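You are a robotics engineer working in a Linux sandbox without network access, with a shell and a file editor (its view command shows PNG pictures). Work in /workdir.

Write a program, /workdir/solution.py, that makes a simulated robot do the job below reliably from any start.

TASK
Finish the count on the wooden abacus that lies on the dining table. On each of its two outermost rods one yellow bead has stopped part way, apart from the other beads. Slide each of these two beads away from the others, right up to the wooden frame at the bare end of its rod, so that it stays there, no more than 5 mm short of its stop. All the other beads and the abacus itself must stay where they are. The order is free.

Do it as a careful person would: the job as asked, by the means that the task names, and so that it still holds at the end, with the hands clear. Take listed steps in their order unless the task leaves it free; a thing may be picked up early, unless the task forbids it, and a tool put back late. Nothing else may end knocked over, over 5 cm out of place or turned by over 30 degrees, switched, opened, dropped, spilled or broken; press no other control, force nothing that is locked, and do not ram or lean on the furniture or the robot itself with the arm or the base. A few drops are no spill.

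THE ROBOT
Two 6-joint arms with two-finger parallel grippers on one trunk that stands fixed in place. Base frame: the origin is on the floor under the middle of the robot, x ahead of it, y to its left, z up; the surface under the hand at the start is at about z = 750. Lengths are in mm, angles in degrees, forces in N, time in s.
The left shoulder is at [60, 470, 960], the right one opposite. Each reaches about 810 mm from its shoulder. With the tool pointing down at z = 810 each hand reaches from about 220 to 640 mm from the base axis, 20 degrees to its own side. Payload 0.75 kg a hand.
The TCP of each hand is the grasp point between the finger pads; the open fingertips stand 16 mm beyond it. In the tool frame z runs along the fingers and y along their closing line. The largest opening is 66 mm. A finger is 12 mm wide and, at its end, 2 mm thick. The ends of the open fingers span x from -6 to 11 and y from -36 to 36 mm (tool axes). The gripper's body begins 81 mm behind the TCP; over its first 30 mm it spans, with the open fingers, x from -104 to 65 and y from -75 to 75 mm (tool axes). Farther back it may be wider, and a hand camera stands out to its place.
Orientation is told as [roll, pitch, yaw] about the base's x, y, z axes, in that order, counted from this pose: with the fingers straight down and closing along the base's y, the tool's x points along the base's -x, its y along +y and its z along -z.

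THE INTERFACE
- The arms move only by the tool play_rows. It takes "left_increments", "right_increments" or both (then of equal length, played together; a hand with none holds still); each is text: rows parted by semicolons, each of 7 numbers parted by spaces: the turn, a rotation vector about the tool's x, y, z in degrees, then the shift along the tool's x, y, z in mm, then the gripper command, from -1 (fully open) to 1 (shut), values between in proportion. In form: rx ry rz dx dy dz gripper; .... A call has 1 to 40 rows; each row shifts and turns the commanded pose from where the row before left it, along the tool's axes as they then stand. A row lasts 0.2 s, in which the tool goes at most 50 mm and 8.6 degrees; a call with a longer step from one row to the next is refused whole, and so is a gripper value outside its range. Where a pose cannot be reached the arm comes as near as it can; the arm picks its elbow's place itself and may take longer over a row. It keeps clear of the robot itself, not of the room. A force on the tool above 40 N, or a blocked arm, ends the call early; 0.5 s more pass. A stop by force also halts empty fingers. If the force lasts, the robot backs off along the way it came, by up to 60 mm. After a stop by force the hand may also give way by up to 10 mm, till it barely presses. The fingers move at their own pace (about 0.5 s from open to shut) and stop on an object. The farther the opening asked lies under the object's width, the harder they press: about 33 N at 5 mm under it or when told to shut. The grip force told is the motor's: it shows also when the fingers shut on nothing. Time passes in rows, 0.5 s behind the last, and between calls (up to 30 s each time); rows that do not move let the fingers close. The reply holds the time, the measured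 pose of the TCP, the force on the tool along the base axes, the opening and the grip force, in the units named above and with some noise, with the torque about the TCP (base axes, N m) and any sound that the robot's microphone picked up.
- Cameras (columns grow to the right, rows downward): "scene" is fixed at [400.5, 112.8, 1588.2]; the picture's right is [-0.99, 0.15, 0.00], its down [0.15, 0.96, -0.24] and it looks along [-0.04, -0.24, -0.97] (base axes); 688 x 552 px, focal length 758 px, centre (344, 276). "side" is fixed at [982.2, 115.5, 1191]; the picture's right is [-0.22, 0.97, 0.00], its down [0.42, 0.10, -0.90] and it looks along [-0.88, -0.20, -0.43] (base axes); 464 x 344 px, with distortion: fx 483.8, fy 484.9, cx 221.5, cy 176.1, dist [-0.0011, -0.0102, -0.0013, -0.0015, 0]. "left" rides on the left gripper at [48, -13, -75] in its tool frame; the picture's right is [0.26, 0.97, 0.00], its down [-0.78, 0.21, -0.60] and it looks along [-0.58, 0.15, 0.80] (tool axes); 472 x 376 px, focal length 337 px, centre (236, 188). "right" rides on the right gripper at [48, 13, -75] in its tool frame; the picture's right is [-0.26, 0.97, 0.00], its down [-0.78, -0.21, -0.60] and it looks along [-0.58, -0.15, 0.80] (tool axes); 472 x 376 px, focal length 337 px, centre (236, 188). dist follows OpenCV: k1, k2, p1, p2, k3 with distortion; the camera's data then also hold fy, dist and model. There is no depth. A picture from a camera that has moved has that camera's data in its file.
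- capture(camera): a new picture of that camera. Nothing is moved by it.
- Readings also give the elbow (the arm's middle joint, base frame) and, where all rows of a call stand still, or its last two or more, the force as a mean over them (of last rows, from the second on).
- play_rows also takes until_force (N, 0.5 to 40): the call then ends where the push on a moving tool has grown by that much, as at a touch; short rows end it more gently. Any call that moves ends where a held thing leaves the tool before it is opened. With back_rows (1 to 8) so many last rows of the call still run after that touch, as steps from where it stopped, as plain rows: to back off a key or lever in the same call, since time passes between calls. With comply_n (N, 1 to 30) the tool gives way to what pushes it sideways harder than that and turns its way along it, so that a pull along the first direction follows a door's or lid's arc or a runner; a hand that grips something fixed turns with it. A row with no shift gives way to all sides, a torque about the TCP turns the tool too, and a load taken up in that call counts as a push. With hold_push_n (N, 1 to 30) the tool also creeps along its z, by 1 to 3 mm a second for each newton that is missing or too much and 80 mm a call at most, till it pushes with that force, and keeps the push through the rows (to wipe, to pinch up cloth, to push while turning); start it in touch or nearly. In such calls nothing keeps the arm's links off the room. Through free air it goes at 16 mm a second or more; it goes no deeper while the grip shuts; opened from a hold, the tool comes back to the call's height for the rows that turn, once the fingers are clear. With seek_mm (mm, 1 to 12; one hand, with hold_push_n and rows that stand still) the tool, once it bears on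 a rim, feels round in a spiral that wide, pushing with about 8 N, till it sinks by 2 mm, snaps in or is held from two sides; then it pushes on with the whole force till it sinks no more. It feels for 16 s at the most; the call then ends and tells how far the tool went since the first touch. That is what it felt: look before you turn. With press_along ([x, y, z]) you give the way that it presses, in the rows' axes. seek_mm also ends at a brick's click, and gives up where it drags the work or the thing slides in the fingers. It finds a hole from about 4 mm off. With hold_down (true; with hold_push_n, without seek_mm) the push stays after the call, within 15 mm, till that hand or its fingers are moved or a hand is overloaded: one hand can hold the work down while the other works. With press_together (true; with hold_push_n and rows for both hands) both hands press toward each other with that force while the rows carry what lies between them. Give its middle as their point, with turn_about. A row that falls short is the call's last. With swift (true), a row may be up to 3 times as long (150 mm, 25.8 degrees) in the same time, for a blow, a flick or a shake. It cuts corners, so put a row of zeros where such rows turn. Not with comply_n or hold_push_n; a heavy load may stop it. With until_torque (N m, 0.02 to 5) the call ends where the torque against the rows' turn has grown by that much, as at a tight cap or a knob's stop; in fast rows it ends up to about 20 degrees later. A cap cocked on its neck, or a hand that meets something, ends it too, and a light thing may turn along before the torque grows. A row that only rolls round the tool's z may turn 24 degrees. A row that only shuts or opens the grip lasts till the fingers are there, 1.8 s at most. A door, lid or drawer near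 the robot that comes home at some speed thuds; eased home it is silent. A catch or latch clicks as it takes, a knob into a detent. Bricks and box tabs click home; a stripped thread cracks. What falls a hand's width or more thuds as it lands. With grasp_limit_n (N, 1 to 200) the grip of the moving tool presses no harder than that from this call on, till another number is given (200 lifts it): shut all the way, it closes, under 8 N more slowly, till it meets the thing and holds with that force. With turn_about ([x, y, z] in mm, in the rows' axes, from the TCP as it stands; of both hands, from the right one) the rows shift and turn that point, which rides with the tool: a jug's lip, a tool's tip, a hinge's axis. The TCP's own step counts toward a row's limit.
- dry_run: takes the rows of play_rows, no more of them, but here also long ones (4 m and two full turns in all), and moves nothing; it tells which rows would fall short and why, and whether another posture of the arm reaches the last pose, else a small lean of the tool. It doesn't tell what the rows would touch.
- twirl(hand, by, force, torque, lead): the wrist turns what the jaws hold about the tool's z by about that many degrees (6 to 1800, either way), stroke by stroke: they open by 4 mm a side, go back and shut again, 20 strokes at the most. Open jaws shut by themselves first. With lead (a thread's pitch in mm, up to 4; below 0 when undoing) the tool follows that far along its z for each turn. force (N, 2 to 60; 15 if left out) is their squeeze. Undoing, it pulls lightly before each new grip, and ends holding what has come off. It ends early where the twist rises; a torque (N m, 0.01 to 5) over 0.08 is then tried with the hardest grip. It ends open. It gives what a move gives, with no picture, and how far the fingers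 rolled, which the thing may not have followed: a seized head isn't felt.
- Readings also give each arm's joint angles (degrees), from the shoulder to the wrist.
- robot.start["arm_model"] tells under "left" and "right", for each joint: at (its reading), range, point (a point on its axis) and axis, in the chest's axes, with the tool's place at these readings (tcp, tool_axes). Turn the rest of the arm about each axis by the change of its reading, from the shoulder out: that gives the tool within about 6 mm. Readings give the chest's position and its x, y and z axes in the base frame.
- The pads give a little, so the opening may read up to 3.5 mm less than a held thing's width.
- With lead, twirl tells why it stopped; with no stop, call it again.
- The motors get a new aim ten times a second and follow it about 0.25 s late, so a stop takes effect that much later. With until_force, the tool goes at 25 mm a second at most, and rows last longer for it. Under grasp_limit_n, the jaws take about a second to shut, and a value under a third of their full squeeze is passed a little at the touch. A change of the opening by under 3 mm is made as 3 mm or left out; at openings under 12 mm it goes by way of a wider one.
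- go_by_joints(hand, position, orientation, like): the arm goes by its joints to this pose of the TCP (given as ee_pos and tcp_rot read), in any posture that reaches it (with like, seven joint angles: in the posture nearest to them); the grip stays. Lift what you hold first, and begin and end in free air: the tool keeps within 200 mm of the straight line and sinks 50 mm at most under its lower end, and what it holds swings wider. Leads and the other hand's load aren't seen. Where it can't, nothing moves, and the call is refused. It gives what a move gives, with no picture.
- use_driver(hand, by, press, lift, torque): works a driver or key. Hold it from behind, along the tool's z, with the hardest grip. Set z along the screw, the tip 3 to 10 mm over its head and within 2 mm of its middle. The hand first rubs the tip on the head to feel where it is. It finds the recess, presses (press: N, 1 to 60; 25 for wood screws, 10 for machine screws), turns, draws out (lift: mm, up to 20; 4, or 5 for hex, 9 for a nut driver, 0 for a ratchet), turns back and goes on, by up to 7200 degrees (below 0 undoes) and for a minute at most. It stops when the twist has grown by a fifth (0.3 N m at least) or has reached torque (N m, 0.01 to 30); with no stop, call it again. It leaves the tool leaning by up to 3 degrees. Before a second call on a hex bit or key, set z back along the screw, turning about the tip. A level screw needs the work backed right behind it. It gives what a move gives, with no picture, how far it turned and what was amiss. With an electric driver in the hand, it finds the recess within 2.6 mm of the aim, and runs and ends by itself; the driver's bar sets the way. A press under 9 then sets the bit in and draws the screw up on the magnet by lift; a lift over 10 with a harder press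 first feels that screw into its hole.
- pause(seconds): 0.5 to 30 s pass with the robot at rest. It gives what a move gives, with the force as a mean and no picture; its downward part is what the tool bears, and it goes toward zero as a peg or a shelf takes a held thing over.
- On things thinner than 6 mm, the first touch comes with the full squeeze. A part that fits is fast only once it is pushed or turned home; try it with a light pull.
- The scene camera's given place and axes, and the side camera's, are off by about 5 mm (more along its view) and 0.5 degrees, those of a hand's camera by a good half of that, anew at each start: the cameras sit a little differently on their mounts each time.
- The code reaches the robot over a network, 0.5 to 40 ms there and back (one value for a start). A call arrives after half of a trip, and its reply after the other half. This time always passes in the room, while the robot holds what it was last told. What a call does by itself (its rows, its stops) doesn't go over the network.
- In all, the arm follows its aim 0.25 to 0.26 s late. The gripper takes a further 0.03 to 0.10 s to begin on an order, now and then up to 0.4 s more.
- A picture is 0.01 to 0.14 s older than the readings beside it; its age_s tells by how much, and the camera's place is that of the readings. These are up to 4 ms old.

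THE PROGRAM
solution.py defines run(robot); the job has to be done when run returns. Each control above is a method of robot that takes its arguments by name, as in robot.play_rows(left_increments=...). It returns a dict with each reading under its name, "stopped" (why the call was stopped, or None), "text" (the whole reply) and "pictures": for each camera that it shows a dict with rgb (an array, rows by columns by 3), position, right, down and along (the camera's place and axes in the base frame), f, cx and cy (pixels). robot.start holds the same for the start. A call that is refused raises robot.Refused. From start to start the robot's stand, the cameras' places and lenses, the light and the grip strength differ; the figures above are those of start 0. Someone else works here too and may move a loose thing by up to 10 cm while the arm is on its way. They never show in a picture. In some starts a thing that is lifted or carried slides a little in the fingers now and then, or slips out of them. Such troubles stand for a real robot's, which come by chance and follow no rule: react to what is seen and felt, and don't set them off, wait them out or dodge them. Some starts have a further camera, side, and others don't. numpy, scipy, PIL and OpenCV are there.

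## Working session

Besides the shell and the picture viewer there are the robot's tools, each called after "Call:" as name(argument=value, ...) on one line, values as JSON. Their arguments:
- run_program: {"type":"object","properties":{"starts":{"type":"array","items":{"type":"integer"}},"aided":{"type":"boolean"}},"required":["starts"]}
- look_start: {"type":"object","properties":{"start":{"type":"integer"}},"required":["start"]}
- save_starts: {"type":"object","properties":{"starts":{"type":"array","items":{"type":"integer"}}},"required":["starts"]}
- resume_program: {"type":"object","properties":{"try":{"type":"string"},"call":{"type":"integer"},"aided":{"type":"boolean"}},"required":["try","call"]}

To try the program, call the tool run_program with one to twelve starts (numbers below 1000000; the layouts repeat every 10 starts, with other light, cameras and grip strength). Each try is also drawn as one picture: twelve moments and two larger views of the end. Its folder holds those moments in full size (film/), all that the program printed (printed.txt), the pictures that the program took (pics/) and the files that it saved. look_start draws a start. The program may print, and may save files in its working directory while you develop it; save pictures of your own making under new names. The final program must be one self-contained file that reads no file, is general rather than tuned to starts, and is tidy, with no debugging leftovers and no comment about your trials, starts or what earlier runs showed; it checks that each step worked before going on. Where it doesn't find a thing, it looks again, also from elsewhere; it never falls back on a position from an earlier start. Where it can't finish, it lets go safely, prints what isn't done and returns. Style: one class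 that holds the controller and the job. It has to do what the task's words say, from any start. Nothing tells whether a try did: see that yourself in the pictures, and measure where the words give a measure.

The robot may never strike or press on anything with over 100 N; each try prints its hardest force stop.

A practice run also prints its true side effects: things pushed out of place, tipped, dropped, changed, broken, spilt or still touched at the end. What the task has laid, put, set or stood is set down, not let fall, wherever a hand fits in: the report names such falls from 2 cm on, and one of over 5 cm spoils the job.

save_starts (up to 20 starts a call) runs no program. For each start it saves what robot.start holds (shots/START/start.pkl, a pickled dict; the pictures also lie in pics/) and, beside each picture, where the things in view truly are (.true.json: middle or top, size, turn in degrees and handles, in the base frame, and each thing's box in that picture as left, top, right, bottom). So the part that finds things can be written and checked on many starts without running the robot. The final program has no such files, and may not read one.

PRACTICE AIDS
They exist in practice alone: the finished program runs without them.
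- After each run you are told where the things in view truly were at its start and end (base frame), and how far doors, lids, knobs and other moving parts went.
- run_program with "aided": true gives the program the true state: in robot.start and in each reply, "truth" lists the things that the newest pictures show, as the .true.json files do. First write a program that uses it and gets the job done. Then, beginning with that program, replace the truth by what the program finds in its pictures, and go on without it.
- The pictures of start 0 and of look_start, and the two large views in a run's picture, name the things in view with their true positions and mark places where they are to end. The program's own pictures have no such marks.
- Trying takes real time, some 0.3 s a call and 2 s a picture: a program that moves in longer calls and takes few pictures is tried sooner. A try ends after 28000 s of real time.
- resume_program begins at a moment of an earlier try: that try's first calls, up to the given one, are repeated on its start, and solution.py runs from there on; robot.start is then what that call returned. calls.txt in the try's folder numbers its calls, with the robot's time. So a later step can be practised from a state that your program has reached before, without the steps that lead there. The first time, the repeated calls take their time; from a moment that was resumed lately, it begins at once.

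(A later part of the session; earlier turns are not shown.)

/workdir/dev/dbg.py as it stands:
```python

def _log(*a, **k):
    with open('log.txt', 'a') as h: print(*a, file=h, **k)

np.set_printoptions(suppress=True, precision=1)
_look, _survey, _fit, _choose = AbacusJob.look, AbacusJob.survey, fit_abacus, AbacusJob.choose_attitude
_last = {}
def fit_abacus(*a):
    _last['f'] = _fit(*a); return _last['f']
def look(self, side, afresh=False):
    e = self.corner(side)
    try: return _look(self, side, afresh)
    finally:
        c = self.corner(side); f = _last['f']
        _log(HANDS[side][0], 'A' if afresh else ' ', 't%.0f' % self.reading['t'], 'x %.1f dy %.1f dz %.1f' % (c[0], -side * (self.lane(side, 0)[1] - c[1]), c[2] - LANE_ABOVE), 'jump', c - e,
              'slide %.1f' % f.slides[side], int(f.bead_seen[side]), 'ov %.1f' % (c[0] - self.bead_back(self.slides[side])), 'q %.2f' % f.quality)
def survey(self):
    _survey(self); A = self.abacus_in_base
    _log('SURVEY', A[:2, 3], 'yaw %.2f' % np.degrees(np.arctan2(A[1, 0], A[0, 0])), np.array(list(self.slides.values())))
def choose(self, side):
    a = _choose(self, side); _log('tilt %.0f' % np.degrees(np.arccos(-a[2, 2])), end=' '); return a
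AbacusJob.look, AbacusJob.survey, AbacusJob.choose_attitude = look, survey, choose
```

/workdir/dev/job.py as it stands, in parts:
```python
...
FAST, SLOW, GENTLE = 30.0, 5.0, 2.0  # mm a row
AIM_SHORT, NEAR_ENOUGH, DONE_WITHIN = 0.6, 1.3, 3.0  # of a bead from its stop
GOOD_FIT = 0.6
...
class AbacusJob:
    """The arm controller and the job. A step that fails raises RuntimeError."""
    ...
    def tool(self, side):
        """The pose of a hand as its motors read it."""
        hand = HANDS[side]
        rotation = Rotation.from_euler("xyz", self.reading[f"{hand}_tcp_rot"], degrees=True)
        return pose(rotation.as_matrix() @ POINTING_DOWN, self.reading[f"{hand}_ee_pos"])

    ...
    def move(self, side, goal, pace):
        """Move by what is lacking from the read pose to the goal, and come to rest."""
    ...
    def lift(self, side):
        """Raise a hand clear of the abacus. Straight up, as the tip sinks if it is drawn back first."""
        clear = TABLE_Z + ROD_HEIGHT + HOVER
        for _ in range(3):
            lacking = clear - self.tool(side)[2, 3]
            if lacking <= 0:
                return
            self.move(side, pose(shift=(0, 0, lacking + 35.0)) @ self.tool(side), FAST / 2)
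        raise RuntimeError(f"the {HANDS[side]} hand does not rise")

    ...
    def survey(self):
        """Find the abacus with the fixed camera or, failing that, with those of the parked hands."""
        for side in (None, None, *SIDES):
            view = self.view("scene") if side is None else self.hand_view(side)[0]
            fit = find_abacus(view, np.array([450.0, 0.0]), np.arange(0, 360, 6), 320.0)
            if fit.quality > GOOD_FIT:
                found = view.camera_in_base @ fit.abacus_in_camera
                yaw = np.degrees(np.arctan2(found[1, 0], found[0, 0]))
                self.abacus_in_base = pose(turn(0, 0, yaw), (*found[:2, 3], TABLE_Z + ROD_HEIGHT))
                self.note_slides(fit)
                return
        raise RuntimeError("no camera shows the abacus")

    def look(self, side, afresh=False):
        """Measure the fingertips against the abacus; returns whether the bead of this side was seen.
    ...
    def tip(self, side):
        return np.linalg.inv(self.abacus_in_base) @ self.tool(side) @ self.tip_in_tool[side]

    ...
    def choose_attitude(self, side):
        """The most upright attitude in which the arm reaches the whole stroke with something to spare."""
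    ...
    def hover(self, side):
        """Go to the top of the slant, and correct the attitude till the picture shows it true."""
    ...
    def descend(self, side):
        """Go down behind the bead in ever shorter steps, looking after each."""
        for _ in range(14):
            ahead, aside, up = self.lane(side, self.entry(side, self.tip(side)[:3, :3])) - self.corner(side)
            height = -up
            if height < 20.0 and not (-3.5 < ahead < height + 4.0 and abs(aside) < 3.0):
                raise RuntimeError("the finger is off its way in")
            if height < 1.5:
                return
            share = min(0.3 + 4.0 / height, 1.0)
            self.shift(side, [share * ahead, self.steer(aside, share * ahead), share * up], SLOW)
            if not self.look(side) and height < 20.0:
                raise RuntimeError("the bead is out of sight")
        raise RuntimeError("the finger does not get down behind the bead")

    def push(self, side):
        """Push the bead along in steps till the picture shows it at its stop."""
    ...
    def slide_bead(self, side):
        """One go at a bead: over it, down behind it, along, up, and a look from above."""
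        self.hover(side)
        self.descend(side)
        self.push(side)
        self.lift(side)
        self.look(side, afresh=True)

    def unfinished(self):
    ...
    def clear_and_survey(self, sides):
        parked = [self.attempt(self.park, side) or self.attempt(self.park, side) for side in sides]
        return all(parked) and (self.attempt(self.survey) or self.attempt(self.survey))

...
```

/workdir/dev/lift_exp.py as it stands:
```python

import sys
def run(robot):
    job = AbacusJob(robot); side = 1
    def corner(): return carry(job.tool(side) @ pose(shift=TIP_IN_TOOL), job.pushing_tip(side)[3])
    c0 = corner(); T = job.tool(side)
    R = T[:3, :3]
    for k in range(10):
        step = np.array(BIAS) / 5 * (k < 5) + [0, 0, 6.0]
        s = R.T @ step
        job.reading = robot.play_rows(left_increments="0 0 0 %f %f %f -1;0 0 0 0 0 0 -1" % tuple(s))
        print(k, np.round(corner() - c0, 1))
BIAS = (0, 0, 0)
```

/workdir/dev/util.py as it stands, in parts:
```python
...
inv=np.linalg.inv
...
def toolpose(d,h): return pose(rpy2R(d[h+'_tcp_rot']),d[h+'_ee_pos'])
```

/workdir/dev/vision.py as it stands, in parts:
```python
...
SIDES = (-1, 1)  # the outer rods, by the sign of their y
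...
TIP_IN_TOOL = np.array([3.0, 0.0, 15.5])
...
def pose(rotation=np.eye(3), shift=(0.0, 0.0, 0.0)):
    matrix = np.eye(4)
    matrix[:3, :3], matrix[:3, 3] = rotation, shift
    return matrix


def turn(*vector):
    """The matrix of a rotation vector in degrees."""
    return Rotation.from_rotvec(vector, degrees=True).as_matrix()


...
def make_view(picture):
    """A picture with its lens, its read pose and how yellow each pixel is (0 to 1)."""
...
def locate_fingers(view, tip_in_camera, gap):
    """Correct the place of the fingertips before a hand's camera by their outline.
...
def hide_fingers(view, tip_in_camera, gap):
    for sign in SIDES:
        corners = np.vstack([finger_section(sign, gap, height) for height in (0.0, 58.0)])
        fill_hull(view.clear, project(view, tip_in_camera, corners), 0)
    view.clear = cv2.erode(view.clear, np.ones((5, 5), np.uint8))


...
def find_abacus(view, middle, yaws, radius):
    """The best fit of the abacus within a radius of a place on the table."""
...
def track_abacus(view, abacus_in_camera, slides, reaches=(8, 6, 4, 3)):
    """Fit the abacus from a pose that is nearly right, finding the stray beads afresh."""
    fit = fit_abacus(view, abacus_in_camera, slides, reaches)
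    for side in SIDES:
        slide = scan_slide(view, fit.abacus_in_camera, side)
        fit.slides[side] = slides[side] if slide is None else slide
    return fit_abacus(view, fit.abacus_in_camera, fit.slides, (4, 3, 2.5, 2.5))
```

```bash
cd /workdir && cat dev/util.py | head -60; grep -n capture runs/008_start108/calls.txt | sed -n 17,26p; ls runs/008_start108/pics | head -80 | tr '\n' ' '
```

```text
import pickle,json,glob,sys,time,numpy as np,cv2
sys.path.insert(0,'/workdir/dev')
import vision as V
from vision import *
from base import rpy2R
np.set_printoptions(suppress=True,precision=2,linewidth=160)
inv=np.linalg.inv
def overlay(view,fit,k=2,tip=None,gap=66):
    im=cv2.resize(view.rgb.astype(np.uint8),None,fx=k,fy=k,interpolation=cv2.INTER_CUBIC)
    up=lambda u: tuple(np.round((u+.5)*k-.5).astype(int))
    if fit is not None:
        P,N,S=bead_outlines(view,fit.abacus_in_camera,fit.slides)
        for u,s in zip(project(view,fit.abacus_in_camera,P),S): cv2.circle(im,up(u),1,(255,0,255) if s else(0,0,255),-1)
        for e in(0,12):
            c=project(view,fit.abacus_in_camera,(V.OPENING+[e,e,0])*np.array([[1,1,1],[1,-1,1],[-1,-1,1],[-1,1,1]]))
            for i in range(4): cv2.line(im,up(c[i]),up(c[i-1]),(0,255,255),1)
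    if tip is not None:
        for s in(-1,1):
            a,b=[project(view,tip,finger_section(s,gap,h)) for h in(0,32)]
            for p,q in((a[0],a[1]),(a[1],b[1]),(a[3],b[3])): cv2.line(im,up(p),up(q),(0,255,0),1)
    return im
def toolpose(d,h): return pose(rpy2R(d[h+'_tcp_rot']),d[h+'_ee_pos'])
38:38 39.9 s capture
41:41 41.6 s capture
43:43 44.7 s capture
45:45 47.0 s capture
47:47 49.0 s capture
49:49 50.7 s capture
51:51 51.9 s capture
53:53 53.1 s capture
55:55 54.8 s capture
57:57 56.4 s capture
000_left.json 000_left.png 000_right.json 000_right.png 000_scene.json 000_scene.png 000_side.json 000_side.png 004_scene.json 004_scene.png 007_right.json 007_right.png 011_right.json 011_right.png 013_right.json 013_right.png 016_right.json 016_right.png 018_right.json 018_right.png 020_right.json 020_right.png 022_right.json 022_right.png 025_right.json 025_right.png 027_right.json 027_right.png 029_right.json 029_right.png 031_right.json 031_right.png 034_right.json 034_right.png 036_right.json 036_right.png 038_right.json 038_right.png 041_scene.json 041_scene.png 044_left.json 044_left.png 048_left.json 048_left.png 050_left.json 050_left.png 053_left.json 053_left.png 055_left.json 055_left.png 057_left.json 057_left.png 059_left.json 059_left.png 062_left.json 062_left.png 064_left.json 064_left.png 066_left.json 066_left.png 068_left.json 068_left.png 071_left.json 071_left.png 073_left.json 073_left.png 075_left.json 075_left.png 078_scene.json 078_scene.png 
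```

```bash
cd /workdir && cat > dev/t6.py <<'EOF'
import sys; sys.path.insert(0,'dev')
from util import *
ims=[]
for n in ('055','057','059'):
    j=json.load(open(f'runs/008_start108/pics/{n}_left.json')); 
    j['rgb']=cv2.imread(f'runs/008_start108/pics/{n}_left.png')[...,::-1]
    if n=='055': print({k:v for k,v in j.items() if k!='rgb'})
    v=make_view(j)
    ims.append(np.vstack([j['rgb'][:200,60:420],np.dstack([v.yellow[:200,60:420]*255]*3).astype(np.uint8)]))
cv2.imwrite('dev/o.png',cv2.resize(np.hstack(ims),None,fx=1.5,fy=1.5)[...,::-1])
EOF
python dev/t6.py
```

```text
{'position': [465.3, 57.3, 898.3], 'right': [0.3864, -0.8724, 0.2994], 'down': [-0.8867, -0.2619, 0.3811], 'along': [-0.254, -0.4127, -0.8748], 'f': 337.1, 'cx': 236.0, 'cy': 188.0, 'age_s': 0.051}
```

View /workdir/dev/o.png

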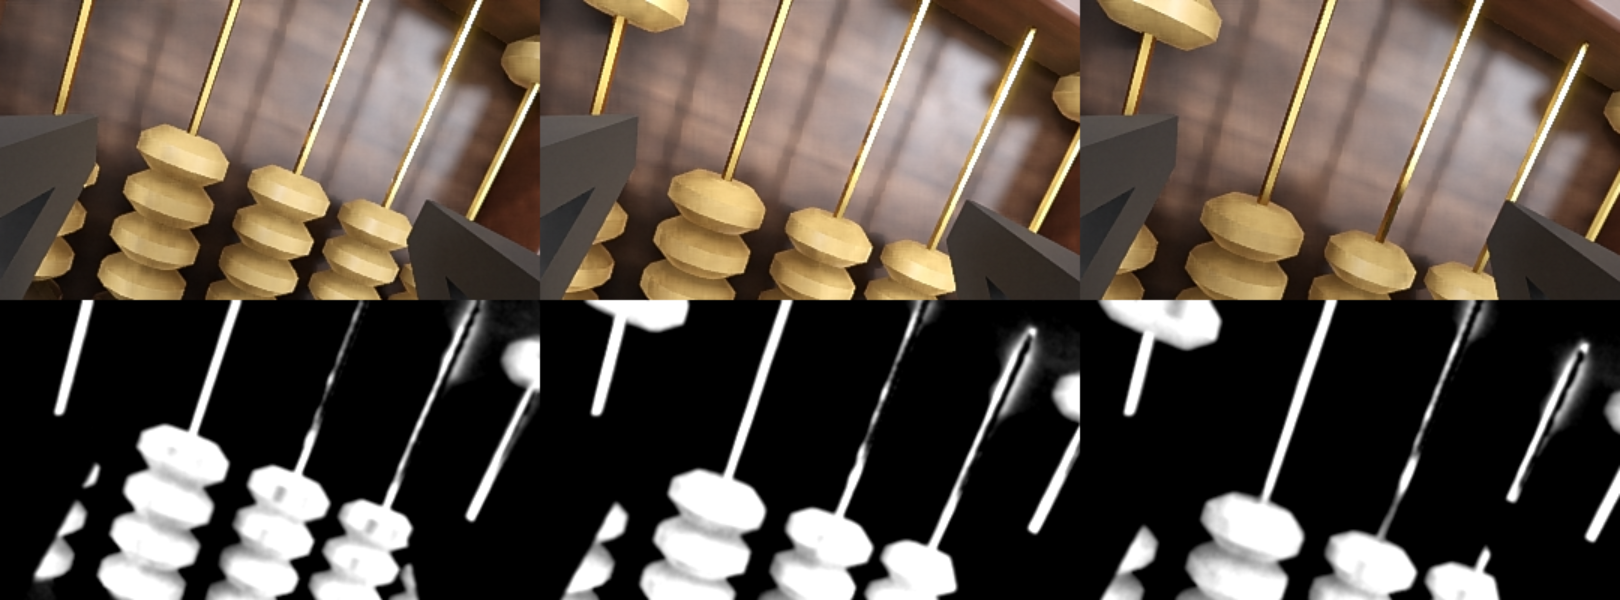

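```bash
cd /workdir && sed -i 's/BIAS = (0, 0, 0)/BIAS = (0, -6, 0)/' dev/lift_exp.py && cat dev/vision.py dev/job.py dev/lift_exp.py > solution.py
```

```text
(no output)
```

Call:
resume_program(try="008_start103", call=65)

```text
start 103: the program ran to its end; ended at 71 s after 10 calls; force stops 0; side effects: none; picture: runs/010_start103/film.png
truly, at the start (base frame, mm): bead 1 of the ones middle [487.0, 10.0, 769.0], slid to 35.0 (shut 0.0, open 60.0); bead 1 of the ten thousands middle [487.0, -110.0, 769.0], slid to 35.0 (shut 0.0, open 60.0); bead 6 of the ten thousands middle [394.0, -110.0, 769.0], slid to 0.0 (shut 0.0, open 60.0); bead 7 of the ten thousands middle [383.0, -110.0, 769.0], slid to 0.0 (shut 0.0, open 60.0); bead 5 of the ten thousands middle [406.0, -110.0, 769.0], slid to 0.0 (shut 0.0, open 60.0); bead 8 of the ten thousands middle [371.0, -110.0, 769.0], slid to 0.0 (shut 0.0, open 60.0); bead 4 of the ten thousands middle [417.0, -110.0, 769.0], slid to 0.0 (shut 0.0, open 60.0); bead 9 of the ten thousands middle [360.0, -110.0, 769.0], slid to 0.0 (shut 0.0, open 60.0); bead 3 of the ten thousands middle [429.0, -110.0, 769.0], slid to 0.0 (shut 0.0, open 60.0); bead 10 of the ten thousands middle [348.0, -110.0, 769.0], slid to 0.0 (shut 0.0, open 60.0); bead 2 of the ten thousands middle [440.0, -110.0, 769.0], slid to 0.0 (shut 0.0, open 60.0); bead 10 of the ones middle [348.0, 10.0, 769.0], slid to 0.0 (shut 0.0, open 60.0); bead 9 of the ones middle [360.0, 10.0, 769.0], slid to 0.0 (shut 0.0, open 60.0); bead 8 of the ones middle [371.0, 10.0, 769.0], slid to 0.0 (shut 0.0, open 60.0); bead 6 of the thousands middle [394.0, -80.0, 769.0], slid to 0.0 (shut 0.0, open 60.0); bead 7 of the ones middle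 [383.0, 10.0, 769.0], slid to 0.0 (shut 0.0, open 60.0)
truly, at the end (base frame, mm): bead 1 of the ones middle [511.0, 10.0, 769.0], slid to 59.6 (shut 0.0, open 60.0); bead 1 of the ten thousands middle [511.0, -110.0, 769.0], slid to 59.3 (shut 0.0, open 60.0); bead 1 of the tens middle [452.0, -20.0, 769.0], slid to 0.0 (shut 0.0, open 60.0); bead 1 of the hundreds middle [452.0, -50.0, 769.0], slid to 0.0 (shut 0.0, open 60.0); bead 2 of the tens middle [440.0, -20.0, 769.0], slid to 0.0 (shut 0.0, open 60.0); bead 2 of the hundreds middle [440.0, -50.0, 769.0], slid to 0.0 (shut 0.0, open 60.0); bead 2 of the ones middle [440.0, 10.0, 769.0], slid to 0.0 (shut 0.0, open 60.0); bead 3 of the tens middle [429.0, -20.0, 769.0], slid to 0.0 (shut 0.0, open 60.0); bead 1 of the thousands middle [452.0, -80.0, 769.0], slid to 0.0 (shut 0.0, open 60.0); bead 3 of the hundreds middle [429.0, -50.0, 769.0], slid to 0.0 (shut 0.0, open 60.0); abacus middle [430.0, -50.0, 767.0], turned 180.0 degrees; bead 3 of the ones middle [429.0, 10.0, 769.0], slid to 0.0 (shut 0.0, open 60.0); bead 2 of the thousands middle [440.0, -80.0, 769.0], slid to 0.0 (shut 0.0, open 60.0); bead 4 of the tens middle [417.0, -20.0, 769.0], slid to 0.0 (shut 0.0, open 60.0); bead 4 of the hundreds middle [417.0, -50.0, 769.0], slid to 0.0 (shut 0.0, open 60.0); bead 3 of the thousands middle [429.0, -80.0, 769.0], slid to 0.0 (shut 0.0, open 60.0)
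truly, parts that move: bead 1 of the ones slides from 0 (shut) to 60 (open) mm: 35 at the start, 35 to 59.6 on the way, 59.6 at the end; bead 1 of the ten thousands slides from 0 (shut) to 60 (open) mm: 35 at the start, 35 to 59.3 on the way, 59.3 at the end; bead 6 of the ten thousands slides from 0 (shut) to 60 (open) mm: 0 at the start, 0 to 0 on the way, 0 at the end; bead 7 of the ten thousands slides from 0 (shut) to 60 (open) mm: 0 at the start, 0 to 0 on the way, 0 at the end; bead 5 of the ten thousands slides from 0 (shut) to 60 (open) mm: 0 at the start, 0 to 0 on the way, 0 at the end; bead 8 of the ten thousands slides from 0 (shut) to 60 (open) mm: 0 at the start, 0 to 0 on the way, 0 at the end; bead 4 of the ten thousands slides from 0 (shut) to 60 (open) mm: 0 at the start, 0 to 0 on the way, 0 at the end; bead 9 of the ten thousands slides from 0 (shut) to 60 (open) mm: 0 at the start, 0 to 0 on the way, 0 at the end
0 [-0.5  1.3  0.1]
1 [-0.5  1.   4.6]
2 [0.1 0.1 9.5]
3 [ 0.7 -0.8 15.5]
4 [ 0.5 -1.3 19.2]
5 [ 0.4 -1.1 22.3]
6 [-1.  -0.6 22.5]
7 [-1.9  0.9 24.1]
8 [-1.5  0.1 28.9]
9 [-2.4  1.3 31.5]
```

```bash
cd /workdir && python - <<'EOF'
s = open('dev/job.py').read()
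def rep(a,b):
    global s
    assert s.count(a)==1, a
    s = s.replace(a,b)
rep('''        """Raise a hand clear of the abacus. Straight up, as the tip sinks if it is drawn back first."""''',
    '''        """Raise a hand clear of the abacus, a little inward: the joints' friction draws the tip outward."""''')
rep('''            self.move(side, pose(shift=(0, 0, lacking + 35.0)) @ self.tool(side), FAST / 2)''',
    '''            rise = (lacking + 35.0) * np.array([0.0, -0.18 * side, 1.0])
            self.move(side, pose(shift=rise) @ self.tool(side), FAST / 2)''')
rep('''            if fit.quality > GOOD_FIT:
                found''','''            if fit.quality > GOOD_FIT and all(fit.bead_seen.values()):
                found''')
rep('raise RuntimeError("no camera shows the abacus")','raise RuntimeError("no camera shows the abacus with its two stray beads")')
rep('''            if not self.look(side) and height < 20.0:
                raise RuntimeError("the bead is out of sight")
''','''            self.look(side)
''')
rep('''        """One go at a bead: over it, down behind it, along, up, and a look from above."""
        self.hover(side)
        self.descend(side)
        self.push(side)
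        self.lift(side)
        self.look(side, afresh=True)
''','''        """One go at a bead: over the abacus, down behind the bead, and along."""
        self.hover(side)
        self.descend(side)
        self.push(side)
''')
rep("DONE_WITHIN = 0.6, 1.3, 3.0","DONE_WITHIN = 0.6, 1.3, 3.5")
open('dev/job.py','w').write(s)
EOF
cat > dev/reach_exp.py <<'EOF'

def run(robot):
    job = AbacusJob(robot)
    job.clear_and_survey(SIDES)
    for side in SIDES:
        for yaw in (0, -20, 20):
            print('side', side, 'yaw', yaw)
            for x in (280, 330, 430, 500, 530):
                line = []
                for y in (-150, -120, -50, 0, 50, 100):
                    job.abacus_in_base = pose(turn(0, 0, yaw), (x, y, 769))
                    try: line.append('%3.0f' % np.degrees(np.arccos(-job.choose_attitude(side)[2, 2])))
                    except RuntimeError as e: line.append('  -')
                    except robot.Refused as e: line.append('  R')
                print(x, *line)
EOF
cat dev/vision.py dev/job.py dev/reach_exp.py > solution.py
```

```text
(no output)
```

Call:
run_program(starts=[0])

```text
start 0: the program ran to its end; ended at 8 s after 412 calls; force stops 0; side effects: none; picture: runs/011_start0/film.png
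truly, at the start (base frame, mm): bead 1 of the ones middle [487.0, 10.0, 769.0], slid to 35.0 (shut 0.0, open 60.0); bead 1 of the ten thousands middle [487.0, -110.0, 769.0], slid to 35.0 (shut 0.0, open 60.0); bead 10 of the ten thousands middle [348.0, -110.0, 769.0], slid to 0.0 (shut 0.0, open 60.0); bead 9 of the ten thousands middle [360.0, -110.0, 769.0], slid to 0.0 (shut 0.0, open 60.0); bead 8 of the ten thousands middle [371.0, -110.0, 769.0], slid to 0.0 (shut 0.0, open 60.0); bead 10 of the thousands middle [348.0, -80.0, 769.0], slid to 0.0 (shut 0.0, open 60.0); bead 10 of the ones middle [348.0, 10.0, 769.0], slid to 0.0 (shut 0.0, open 60.0); bead 7 of the ten thousands middle [383.0, -110.0, 769.0], slid to 0.0 (shut 0.0, open 60.0); bead 9 of the thousands middle [360.0, -80.0, 769.0], slid to 0.0 (shut 0.0, open 60.0); bead 9 of the ones middle [360.0, 10.0, 769.0], slid to 0.0 (shut 0.0, open 60.0); bead 8 of the thousands middle [371.0, -80.0, 769.0], slid to 0.0 (shut 0.0, open 60.0); bead 8 of the ones middle [371.0, 10.0, 769.0], slid to 0.0 (shut 0.0, open 60.0); bead 6 of the ten thousands middle [394.0, -110.0, 769.0], slid to 0.0 (shut 0.0, open 60.0); bead 7 of the ones middle [383.0, 10.0, 769.0], slid to 0.0 (shut 0.0, open 60.0); bead 7 of the thousands middle [383.0, -80.0, 769.0], slid to 0.0 (shut 0.0, open 60.0); bead 5 of the ten thousands middle [406.0, -110.0, 769.0], slid to 0.0 (shut 0.0, open 60.0)
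truly, at the end (base frame, mm): bead 1 of the ones middle [487.0, 10.0, 769.0], slid to 35.0 (shut 0.0, open 60.0); bead 1 of the ten thousands middle [487.0, -110.0, 769.0], slid to 35.0 (shut 0.0, open 60.0); bead 7 of the ten thousands middle [383.0, -110.0, 769.0], slid to 0.0 (shut 0.0, open 60.0); bead 6 of the ten thousands middle [394.0, -110.0, 769.0], slid to 0.0 (shut 0.0, open 60.0); bead 8 of the ten thousands middle [371.0, -110.0, 769.0], slid to 0.0 (shut 0.0, open 60.0); bead 5 of the ten thousands middle [406.0, -110.0, 769.0], slid to 0.0 (shut 0.0, open 60.0); bead 9 of the ten thousands middle [360.0, -110.0, 769.0], slid to 0.0 (shut 0.0, open 60.0); bead 4 of the ten thousands middle [417.0, -110.0, 769.0], slid to 0.0 (shut 0.0, open 60.0); bead 10 of the ten thousands middle [348.0, -110.0, 769.0], slid to 0.0 (shut 0.0, open 60.0); bead 3 of the ten thousands middle [429.0, -110.0, 769.0], slid to 0.0 (shut 0.0, open 60.0); bead 2 of the ten thousands middle [440.0, -110.0, 769.0], slid to 0.0 (shut 0.0, open 60.0); bead 7 of the thousands middle [383.0, -80.0, 769.0], slid to 0.0 (shut 0.0, open 60.0); bead 6 of the thousands middle [394.0, -80.0, 769.0], slid to 0.0 (shut 0.0, open 60.0); bead 8 of the thousands middle [371.0, -80.0, 769.0], slid to 0.0 (shut 0.0, open 60.0); bead 5 of the thousands middle [406.0, -80.0, 769.0], slid to 0.0 (shut 0.0, open 60.0); bead 9 of the thousands middle [360.0, -80.0, 769.0], slid to 0.0 (shut 0.0, open 60.0)
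truly, parts that move: bead 1 of the ones slides from 0 (shut) to 60 (open) mm: 35 at the start, 35 to 35 on the way, 35 at the end; bead 1 of the ten thousands slides from 0 (shut) to 60 (open) mm: 35 at the start, 35 to 35 on the way, 35 at the end; bead 10 of the ten thousands slides from 0 (shut) to 60 (open) mm: 0 at the start, 0 to 0 on the way, 0 at the end; bead 9 of the ten thousands slides from 0 (shut) to 60 (open) mm: 0 at the start, 0 to 0 on the way, 0 at the end; bead 8 of the ten thousands slides from 0 (shut) to 60 (open) mm: 0 at the start, 0 to 0 on the way, 0 at the end; bead 10 of the thousands slides from 0 (shut) to 60 (open) mm: 0 at the start, 0 to 0 on the way, 0 at the end; bead 10 of the ones slides from 0 (shut) to 60 (open) mm: 0 at the start, 0 to 0 on the way, 0 at the end; bead 7 of the ten thousands slides from 0 (shut) to 60 (open) mm: 0 at the start, 0 to 0 on the way, 0 at the end
side -1 yaw 0
280  22  22  22  22  22  22
330  22  22  22  22  22  22
430  22  22  22  22  27  40
500  22  22  22  31   -   -
530  22  22  27  40   -   -
side -1 yaw -20
280  22  22  22  22  22  22
330  22  22  22  22  22  22
430  22  22  22  22  22  40
500  22  22  22  22  40   -
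530  22  22  22  31   -   -
side -1 yaw 20
280  22  22  22  22  22  22
330  22  22  22  22  22  27
430  22  22  22  22  31   -
500  22  22  27  40   -   -
530  22  22  35   -   -   -
side 1 yaw 0
280  31  22  22  22  22  22
330  40  27  22  22  22  22
430   -   -  27  22  22  22
500   -   -   -  31  22  22
530   -   -   -  40  27  22
side 1 yaw -20
280  35  22  22  22  22  22
330   -  31  22  22  22  22
430   -   -  31  22  22  22
500   -   -   -  35  27  22
530   -   -   -   -  35  27
side 1 yaw 20
280  40  22  22  22  22  22
330   -  22  22  22  22  22
430   -   -  22  22  22  22
500   -   -  40  22  22  22
530   -   -   -  31  22  22
```

```bash
cd /workdir && cat > dev/stress.py <<'EOF'

_survey2, _choose2 = AbacusJob.survey, AbacusJob.choose_attitude
_n = [0]
def survey2(self):
    _survey2(self); _n[0] += 1
    if _n[0] == 1: self.abacus_in_base[:2, 3] += [-70, 70]
    if _n[0] == 3: self.abacus_in_base[:2, 3] += [-30, 35]
def choose2(self, side):
    global TILTS
    TILTS = ((36, 18),) if side < 0 else ((32, 16), (36, 18))
    return _choose2(self, side)
AbacusJob.survey, AbacusJob.choose_attitude = survey2, choose2
EOF
cat dev/vision.py dev/job.py dev/dbg.py dev/stress.py > solution.py
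```

```text
(no output)
```

Call:
run_program(starts=[103,2])

```text
start 103: the program ran to its end; ended at 127 s after 127 calls; force stops 0; side effects: none; picture: runs/012_start103/film.png
truly, at the start (base frame, mm): bead 1 of the ones middle [487.0, 10.0, 769.0], slid to 35.0 (shut 0.0, open 60.0); bead 1 of the ten thousands middle [487.0, -110.0, 769.0], slid to 35.0 (shut 0.0, open 60.0); bead 6 of the ten thousands middle [394.0, -110.0, 769.0], slid to 0.0 (shut 0.0, open 60.0); bead 7 of the ten thousands middle [383.0, -110.0, 769.0], slid to 0.0 (shut 0.0, open 60.0); bead 5 of the ten thousands middle [406.0, -110.0, 769.0], slid to 0.0 (shut 0.0, open 60.0); bead 8 of the ten thousands middle [371.0, -110.0, 769.0], slid to 0.0 (shut 0.0, open 60.0); bead 4 of the ten thousands middle [417.0, -110.0, 769.0], slid to 0.0 (shut 0.0, open 60.0); bead 9 of the ten thousands middle [360.0, -110.0, 769.0], slid to 0.0 (shut 0.0, open 60.0); bead 3 of the ten thousands middle [429.0, -110.0, 769.0], slid to 0.0 (shut 0.0, open 60.0); bead 10 of the ten thousands middle [348.0, -110.0, 769.0], slid to 0.0 (shut 0.0, open 60.0); bead 2 of the ten thousands middle [440.0, -110.0, 769.0], slid to 0.0 (shut 0.0, open 60.0); bead 10 of the ones middle [348.0, 10.0, 769.0], slid to 0.0 (shut 0.0, open 60.0); bead 9 of the ones middle [360.0, 10.0, 769.0], slid to 0.0 (shut 0.0, open 60.0); bead 8 of the ones middle [371.0, 10.0, 769.0], slid to 0.0 (shut 0.0, open 60.0); bead 6 of the thousands middle [394.0, -80.0, 769.0], slid to 0.0 (shut 0.0, open 60.0); bead 7 of the ones middle [383.0, 10.0, 769.0], slid to 0.0 (shut 0.0, open 60.0)
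truly, at the end (base frame, mm): bead 1 of the ones middle [511.0, 10.0, 769.0], slid to 59.6 (shut 0.0, open 60.0); bead 1 of the ten thousands middle [512.0, -110.0, 769.0], slid to 59.8 (shut 0.0, open 60.0); bead 6 of the ten thousands middle [394.0, -110.0, 769.0], slid to 0.0 (shut 0.0, open 60.0); bead 5 of the ten thousands middle [406.0, -110.0, 769.0], slid to 0.0 (shut 0.0, open 60.0); bead 7 of the ten thousands middle [383.0, -110.0, 769.0], slid to 0.0 (shut 0.0, open 60.0); bead 4 of the ten thousands middle [417.0, -110.0, 769.0], slid to 0.0 (shut 0.0, open 60.0); bead 8 of the ten thousands middle [371.0, -110.0, 769.0], slid to 0.0 (shut 0.0, open 60.0); bead 3 of the ten thousands middle [429.0, -110.0, 769.0], slid to 0.0 (shut 0.0, open 60.0); bead 9 of the ten thousands middle [360.0, -110.0, 769.0], slid to 0.0 (shut 0.0, open 60.0); bead 2 of the ten thousands middle [440.0, -110.0, 769.0], slid to 0.0 (shut 0.0, open 60.0); bead 10 of the ten thousands middle [348.0, -110.0, 769.0], slid to 0.0 (shut 0.0, open 60.0); bead 6 of the thousands middle [394.0, -80.0, 769.0], slid to 0.0 (shut 0.0, open 60.0); bead 5 of the thousands middle [406.0, -80.0, 769.0], slid to 0.0 (shut 0.0, open 60.0); bead 7 of the thousands middle [383.0, -80.0, 769.0], slid to 0.0 (shut 0.0, open 60.0); bead 4 of the thousands middle [417.0, -80.0, 769.0], slid to 0.0 (shut 0.0, open 60.0); bead 8 of the thousands middle [371.0, -80.0, 769.0], slid to 0.0 (shut 0.0, open 60.0)
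truly, parts that move: bead 1 of the ones slides from 0 (shut) to 60 (open) mm: 35 at the start, 35 to 59.6 on the way, 59.6 at the end; bead 1 of the ten thousands slides from 0 (shut) to 60 (open) mm: 35 at the start, 35 to 59.8 on the way, 59.8 at the end; bead 6 of the ten thousands slides from 0 (shut) to 60 (open) mm: 0 at the start, 0 to 0 on the way, 0 at the end; bead 7 of the ten thousands slides from 0 (shut) to 60 (open) mm: 0 at the start, 0 to 0 on the way, 0 at the end; bead 5 of the ten thousands slides from 0 (shut) to 60 (open) mm: 0 at the start, 0 to 0 on the way, 0 at the end; bead 8 of the ten thousands slides from 0 (shut) to 60 (open) mm: 0 at the start, 0 to 0 on the way, 0 at the end; bead 4 of the ten thousands slides from 0 (shut) to 60 (open) mm: 0 at the start, 0 to 0 on the way, 0 at the end; bead 9 of the ten thousands slides from 0 (shut) to 60 (open) mm: 0 at the start, 0 to 0 on the way, 0 at the end
slide_bead: there is no room for a finger behind the bead
slide_bead: the bead is out of sight
slide_bead: the bead is out of sight
The right bead is at the frame, 1.0 mm from its stop.
The left bead is at the frame, 1.1 mm from its stop.

start 2: the program ran to its end; ended at 98 s after 95 calls; force stops 0; side effects: none; picture: runs/012_start2/film.png
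truly, at the start (base frame, mm): bead 1 of the ones middle [487.0, 60.0, 769.0], slid to 35.0 (shut 0.0, open 60.0); bead 1 of the ten thousands middle [487.0, -60.0, 769.0], slid to 35.0 (shut 0.0, open 60.0); bead 7 of the ones middle [383.0, 60.0, 769.0], slid to 0.0 (shut 0.0, open 60.0); bead 6 of the ones middle [394.0, 60.0, 769.0], slid to 0.0 (shut 0.0, open 60.0); bead 8 of the ones middle [371.0, 60.0, 769.0], slid to 0.0 (shut 0.0, open 60.0); bead 5 of the ones middle [406.0, 60.0, 769.0], slid to 0.0 (shut 0.0, open 60.0); bead 9 of the ones middle [360.0, 60.0, 769.0], slid to 0.0 (shut 0.0, open 60.0); bead 4 of the ones middle [417.0, 60.0, 769.0], slid to 0.0 (shut 0.0, open 60.0); bead 10 of the ones middle [348.0, 60.0, 769.0], slid to 0.0 (shut 0.0, open 60.0); bead 3 of the ones middle [429.0, 60.0, 769.0], slid to 0.0 (shut 0.0, open 60.0); bead 2 of the ones middle [440.0, 60.0, 769.0], slid to 0.0 (shut 0.0, open 60.0); bead 7 of the tens middle [383.0, 30.0, 769.0], slid to 0.0 (shut 0.0, open 60.0); bead 6 of the tens middle [394.0, 30.0, 769.0], slid to 0.0 (shut 0.0, open 60.0); bead 8 of the tens middle [371.0, 30.0, 769.0], slid to 0.0 (shut 0.0, open 60.0); bead 5 of the tens middle [406.0, 30.0, 769.0], slid to 0.0 (shut 0.0, open 60.0); bead 9 of the tens middle [360.0, 30.0, 769.0], slid to 0.0 (shut 0.0, open 60.0)
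truly, at the end (base frame, mm): bead 1 of the ones middle [512.0, 60.0, 769.0], slid to 60.0 (shut 0.0, open 60.0); bead 1 of the ten thousands middle [511.0, -60.0, 769.0], slid to 58.8 (shut 0.0, open 60.0); bead 6 of the ten thousands middle [394.0, -60.0, 769.0], slid to 0.0 (shut 0.0, open 60.0); bead 7 of the ten thousands middle [383.0, -60.0, 769.0], slid to 0.0 (shut 0.0, open 60.0); bead 5 of the ten thousands middle [406.0, -60.0, 769.0], slid to 0.0 (shut 0.0, open 60.0); bead 8 of the ten thousands middle [371.0, -60.0, 769.0], slid to 0.0 (shut 0.0, open 60.0); bead 4 of the ten thousands middle [417.0, -60.0, 769.0], slid to 0.0 (shut 0.0, open 60.0); bead 9 of the ten thousands middle [360.0, -60.0, 769.0], slid to 0.0 (shut 0.0, open 60.0); bead 3 of the ten thousands middle [429.0, -60.0, 769.0], slid to 0.0 (shut 0.0, open 60.0); bead 10 of the ten thousands middle [348.0, -60.0, 769.0], slid to 0.0 (shut 0.0, open 60.0); bead 2 of the ten thousands middle [440.0, -60.0, 769.0], slid to 0.0 (shut 0.0, open 60.0); bead 7 of the ones middle [383.0, 60.0, 769.0], slid to 0.0 (shut 0.0, open 60.0); bead 6 of the ones middle [394.0, 60.0, 769.0], slid to 0.0 (shut 0.0, open 60.0); bead 8 of the ones middle [371.0, 60.0, 769.0], slid to 0.0 (shut 0.0, open 60.0); bead 5 of the ones middle [406.0, 60.0, 769.0], slid to 0.0 (shut 0.0, open 60.0); bead 9 of the ones middle [360.0, 60.0, 769.0], slid to 0.0 (shut 0.0, open 60.0)
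truly, parts that move: bead 1 of the ones slides from 0 (shut) to 60 (open) mm: 35 at the start, 35 to 60 on the way, 60 at the end; bead 1 of the ten thousands slides from 0 (shut) to 60 (open) mm: 35 at the start, 35 to 58.8 on the way, 58.8 at the end; bead 7 of the ones slides from 0 (shut) to 60 (open) mm: 0 at the start, 0 to 0 on the way, 0 at the end; bead 6 of the ones slides from 0 (shut) to 60 (open) mm: 0 at the start, 0 to 0 on the way, 0 at the end; bead 8 of the ones slides from 0 (shut) to 60 (open) mm: 0 at the start, 0 to 0 on the way, 0 at the end; bead 5 of the ones slides from 0 (shut) to 60 (open) mm: 0 at the start, 0 to 0 on the way, 0 at the end; bead 9 of the ones slides from 0 (shut) to 60 (open) mm: 0 at the start, 0 to 0 on the way, 0 at the end; bead 4 of the ones slides from 0 (shut) to 60 (open) mm: 0 at the start, 0 to 0 on the way, 0 at the end
slide_bead: the right camera does not find the abacus where it was
slide_bead: the bead is out of sight
The right bead is at the frame, 1.8 mm from its stop.
The left bead is at the frame, 0.4 mm from its stop.
```

```bash
cd /workdir && cat runs/012_start103/log.txt | cut -c1-110; grep -B4 SURVEY runs/012_start2/log.txt | cut -c1-110
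```

```text
SURVEY [432.  -51.2] yaw 0.13 [34.3 34.7]
tilt 40 r A t10 x -88.3 dy -35.3 dz 137.1 jump [-60.1  43.3   9.2] slide 30.0 0 ov -138.7 q 0.67
tilt 40 r A t13 x -29.6 dy -5.7 dz 85.8 jump [ -5.   -2.5 -11.5] slide 0.2 0 ov -80.1 q 0.64
r   t16 x -6.8 dy 1.1 dz 48.9 jump [-0.5  1.3 -1.2] slide 0.0 1 ov -22.9 q 0.68
SURVEY [432.1 -51.2] yaw 0.12 [34.4 34.8]
tilt 35 l A t25 x -25.6 dy -0.7 dz 130.2 jump [ 1.2 -5.1  2.1] slide 30.0 0 ov -76.5 q 0.96
tilt 35 l A t26 x -24.8 dy -6.3 dz 93.4 jump [-0.1 -0.  -0.7] slide 30.0 0 ov -75.7 q 0.93
l   t30 x -2.8 dy 2.6 dz 58.0 jump [-0.8 -0.3 -0.3] slide 34.8 0 ov -53.7 q 0.91
l   t32 x 16.8 dy -0.7 dz 35.5 jump [-0.1  0.1 -0.8] slide 34.8 0 ov -34.1 q 0.85
l   t34 x 27.6 dy -1.4 dz 21.8 jump [-0.1 -0.2  0.3] slide 35.0 1 ov -23.6 q 0.82
l   t36 x 37.3 dy -0.5 dz 11.8 jump [0.3 0.2 0.5] slide 35.3 1 ov -14.2 q 0.80
l   t37 x 44.1 dy -0.2 dz 4.0 jump [ 0.1 -0.1 -0.6] slide 35.4 1 ov -7.5 q 0.73
l   t38 x 46.5 dy 0.6 dz -0.2 jump [-0.   0.   0.2] slide 35.6 1 ov -5.2 q 0.74
l   t40 x 53.2 dy -1.1 dz -0.3 jump [-0.2  0.2 -0.3] slide 39.4 0 ov 1.4 q 0.81
l   t40 x 53.2 dy -1.1 dz -0.2 jump [0.  0.  0.1] slide 39.6 0 ov 1.5 q 0.80
SURVEY [431.9 -51.2] yaw 0.10 [34.5 37.1]
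tilt 40 r A t49 x -41.6 dy -34.5 dz 134.4 jump [-18.9  39.2   7.5] slide 30.0 0 ov -92.2 q 0.94
tilt 40 r A t51 x -29.6 dy -7.1 dz 90.2 jump [-5.  -0.2 -5.8] slide 30.0 0 ov -80.3 q 0.93
r   t55 x -7.1 dy 1.4 dz 52.4 jump [-0.7  1.  -0.9] slide 34.5 0 ov -57.7 q 0.92
r   t57 x 12.5 dy 0.1 dz 32.8 jump [-0.3  0.3 -0.2] slide 34.9 0 ov -38.2 q 0.88
r   t58 x 26.3 dy -1.1 dz 17.8 jump [-0.3  0.3 -0.3] slide 35.1 0 ov -24.3 q 0.81
r   t60 x 36.9 dy -0.0 dz 9.0 jump [-0.3  0.2 -0. ] slide 35.2 1 ov -14.4 q 0.78
r   t61 x 44.4 dy -1.5 dz 2.5 jump [ 0.3  0.1 -0.5] slide 35.2 1 ov -6.9 q 0.75
r   t62 x 46.9 dy -0.5 dz 0.4 jump [-0.4 -0.3  0.4] slide 37.8 0 ov -4.4 q 0.82
r   t64 x 54.0 dy -0.2 dz -0.2 jump [ 0.1 -0.1 -0.1] slide 41.4 0 ov 2.7 q 0.82
r   t64 x 54.0 dy -0.3 dz -0.6 jump [-0.1  0.1 -0.4] slide 39.0 1 ov -1.2 q 0.91
r   t66 x 60.5 dy -0.5 dz -0.8 jump [-0.3 -0.2  0.2] slide 47.5 0 ov 5.3 q 0.87
r   t66 x 60.5 dy -0.6 dz -0.9 jump [ 0.  0. -0.] slide 47.3 0 ov 5.3 q 0.86
SURVEY [431.9 -51.2] yaw 0.09 [44.7 37.1]
tilt 35 l A t75 x -22.2 dy -2.0 dz 128.8 jump [ 1.4 -5.4  1.6] slide 30.0 0 ov -75.4 q 0.97
tilt 35 l A t76 x -24.0 dy -5.3 dz 94.3 jump [-0.5  0.1 -0.4] slide 30.0 0 ov -77.2 q 0.92
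l   t79 x -2.7 dy 0.6 dz 56.4 jump [-0.5 -0.3 -0.8] slide 37.1 0 ov -55.9 q 0.92
l   t81 x 16.5 dy 0.8 dz 34.5 jump [ 0.  -0.2 -0.2] slide 37.1 0 ov -36.7 q 0.86
l   t83 x 29.3 dy -0.8 dz 21.3 jump [-0.2  0.1  0.2] slide 37.6 1 ov -24.4 q 0.80
l   t84 x 38.9 dy 0.3 dz 12.1 jump [0.  0.3 0.6] slide 37.8 1 ov -15.1 q 0.78
l   t85 x 44.0 dy 0.2 dz 4.2 jump [-0.  -0.1 -0.4] slide 37.8 1 ov -10.0 q 0.78
l   t86 x 48.4 dy 0.4 dz -0.6 jump [0.1 0.1 0.1] slide 37.9 1 ov -5.6 q 0.80
l   t88 x 55.5 dy -1.9 dz 0.5 jump [-0.2  0.  -0.2] slide 39.2 1 ov 0.1 q 0.83
l   t90 x 62.6 dy -0.5 dz -1.3 jump [ 0.   0.1 -0.3] slide 47.5 1 ov -1.0 q 0.88
l   t91 x 69.5 dy -1.3 dz 0.6 jump [ 0.2 -0.  -0.1] slide 53.2 1 ov 0.2 q 0.86
l   t93 x 73.6 dy -0.8 dz -0.8 jump [-0.5  0.2  0.2] slide 58.3 1 ov -0.9 q 0.81
l   t94 x 74.6 dy 0.1 dz -0.9 jump [ 0.1  0.  -0.1] slide 59.4 1 ov -1.0 q 0.78
SURVEY [431.9 -51.2] yaw 0.13 [44.8 59. ]
tilt 40 r A t103 x -6.0 dy -2.9 dz 136.1 jump [10.3  4.1  6.2] slide 45.2 1 ov -67.3 q 0.95
tilt 40 r A t105 x -20.0 dy -4.3 dz 90.5 jump [-2.   1.4 -0.4] slide 30.0 0 ov -81.4 q 0.93
r   t108 x 0.3 dy 1.8 dz 53.7 jump [-0.3  1.  -0.7] slide 45.2 0 ov -61.0 q 0.92
r   t110 x 19.2 dy -0.2 dz 33.0 jump [-0.6  0.2 -0.6] slide 45.2 0 ov -42.2 q 0.88
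r   t111 x 33.6 dy -1.4 dz 19.9 jump [-0.2  0.4  0.3] slide 45.3 1 ov -27.8 q 0.84
r   t113 x 43.1 dy -0.7 dz 9.6 jump [ 0.2  0.2 -0. ] slide 45.5 1 ov -18.6 q 0.82
r   t114 x 50.6 dy 0.1 dz 2.6 jump [-0.4  0.2 -0. ] slide 45.7 1 ov -11.3 q 0.90
r   t115 x 53.1 dy 0.0 dz -0.2 jump [0.1 0.1 0.1] slide 45.7 1 ov -8.7 q 0.91
r   t117 x 60.5 dy -0.3 dz -0.5 jump [-0.1 -0.1 -0.6] slide 45.5 1 ov -1.2 q 0.92
r   t118 x 67.9 dy -0.5 dz -0.9 jump [-0.2 -0.3 -0.2] slide 53.0 1 ov -1.3 q 0.91
r   t120 x 71.9 dy -0.6 dz -0.9 jump [-0.2 -0.  -0. ] slide 57.0 1 ov -1.2 q 0.93
r   t121 x 73.9 dy -1.6 dz -0.5 jump [-0.3 -0.1 -0.3] slide 58.1 1 ov -0.3 q 0.93
r   t122 x 75.1 dy -0.6 dz -0.1 jump [ 0.2 -0.   0.1] slide 59.7 1 ov -0.8 q 0.91
SURVEY [432.1 -51.2] yaw 0.15 [59.  58.9]
SURVEY [429.6  -3.8] yaw -0.28 [34.6 34.8]
tilt 40 r A t10 x -23.8 dy 4.7 dz 127.9 jump [0. 0. 0.] slide 0.0 1 ov -74.5 q 0.36
SURVEY [429.6  -3.8] yaw -0.27 [34.5 34.8]
--
l   t37 x 60.7 dy -1.3 dz 1.2 jump [ 0.1 -0.  -0.1] slide 44.2 1 ov 0.3 q 0.88
l   t39 x 66.9 dy -0.9 dz -0.3 jump [-0.3 -0.3  0. ] slide 51.3 1 ov -0.6 q 0.85
l   t40 x 72.0 dy -1.0 dz 0.1 jump [-0.1 -0.1 -0.1] slide 56.0 1 ov -0.2 q 0.78
l   t42 x 75.6 dy -0.7 dz 0.3 jump [0.1 0.2 0.5] slide 59.8 1 ov -0.3 q 0.86
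SURVEY [429.5  -3.8] yaw -0.29 [34.7 59.5]
--
r   t63 x 43.4 dy 0.2 dz 4.4 jump [ 0.  -0.1 -0.1] slide 35.5 1 ov -8.3 q 0.82
r   t64 x 47.5 dy -0.9 dz 0.5 jump [ 0.1 -0.1 -0.1] slide 37.8 0 ov -4.2 q 0.86
r   t66 x 54.7 dy -0.0 dz -0.3 jump [ 0.  -0.   0.7] slide 42.3 0 ov 3.0 q 0.83
r   t66 x 54.6 dy -0.1 dz -0.5 jump [-0.1  0.1 -0.2] slide 41.9 0 ov 2.9 q 0.85
SURVEY [429.5  -3.8] yaw -0.29 [39.1 59.5]
--
r   t90 x 63.8 dy -0.1 dz -0.1 jump [ 0.3 -0.2  0.2] slide 51.2 0 ov 5.5 q 0.81
r   t90 x 63.9 dy -0.2 dz -0.0 jump [0.  0.  0.1] slide 49.1 1 ov -1.4 q 0.89
r   t92 x 70.8 dy -0.2 dz 0.2 jump [-0.3  0.   0.2] slide 56.1 1 ov -1.5 q 0.92
r   t93 x 74.2 dy -0.8 dz 0.4 jump [0.2 0.  0.3] slide 59.4 1 ov -1.3 q 0.87
SURVEY [429.5  -3.8] yaw -0.31 [58.2 59.6]
```

```bash
cd /workdir && cat > dev/t7.py <<'EOF'
import sys; sys.path.insert(0,'dev')
from util import *
import os
from multiprocessing import Pool
cv2.setNumThreads(1)
S=pickle.load(open('shots/0/start.pkl','rb'))
mount={h:inv(make_view(S['pictures'][h]).camera_in_base)@toolpose(S,h)@pose(shift=TIP_IN_TOOL) for h in('left','right')}
def load(p):
    j=json.load(open(p[:-4]+'.json')); j['rgb']=cv2.imread(p)[...,::-1]; return j
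def do(d):
    out=[]; tip={}; A=None; prev={}
    for p in sorted(glob.glob(d+'/pics/*.png')):
        n,h=os.path.basename(p)[:-4].split('_')
        if n=='000' or h=='side': continue
        v=make_view(load(p))
        if h=='scene':
            f=find_abacus(v,np.array([450.,0]),np.arange(-12,13,6),200.); A=v.camera_in_base@f.abacus_in_camera; prev={}; sl=dict(f.slides)
        else:
            if h not in tip: tip[h]=locate_fingers(v,mount[h],66.)[0]
            hide_fingers(v,tip[h],66.)
            f=None
            if h in prev: f=track_abacus(v,inv(v.camera_in_base)@prev[h],sl)
            if f is None or f.quality<.75: f=find_abacus(v,A[:3,3],np.arange(-15,16,3),120.)
            prev[h]=v.camera_in_base@f.abacus_in_camera
        out.append((p,h,tip.get(h),f.abacus_in_camera,dict(f.slides),f.quality,dict(f.bead_seen)))
    return out
if __name__=='__main__':
    ds=sorted(glob.glob('runs/007_*')+glob.glob('runs/008_*')+glob.glob('runs/012_*'))
    with Pool(os.cpu_count()) as P: R=sum(P.map(do,ds),[])
    pickle.dump(R,open('dev/fits.pkl','wb')); print(len(R), np.percentile([r[5] for r in R],[0,1,5,50]))
    for r in R:
        if r[5]<.72: print(r[0],r[5])
EOF
nproc; time python dev/t7.py
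```

```text
2
517 [0.7  0.78 0.82 0.92]
runs/012_start103/pics/038_left.png 0.703862660944206
real	0m27.205s
user	0m48.311s
sys	0m1.059s
```

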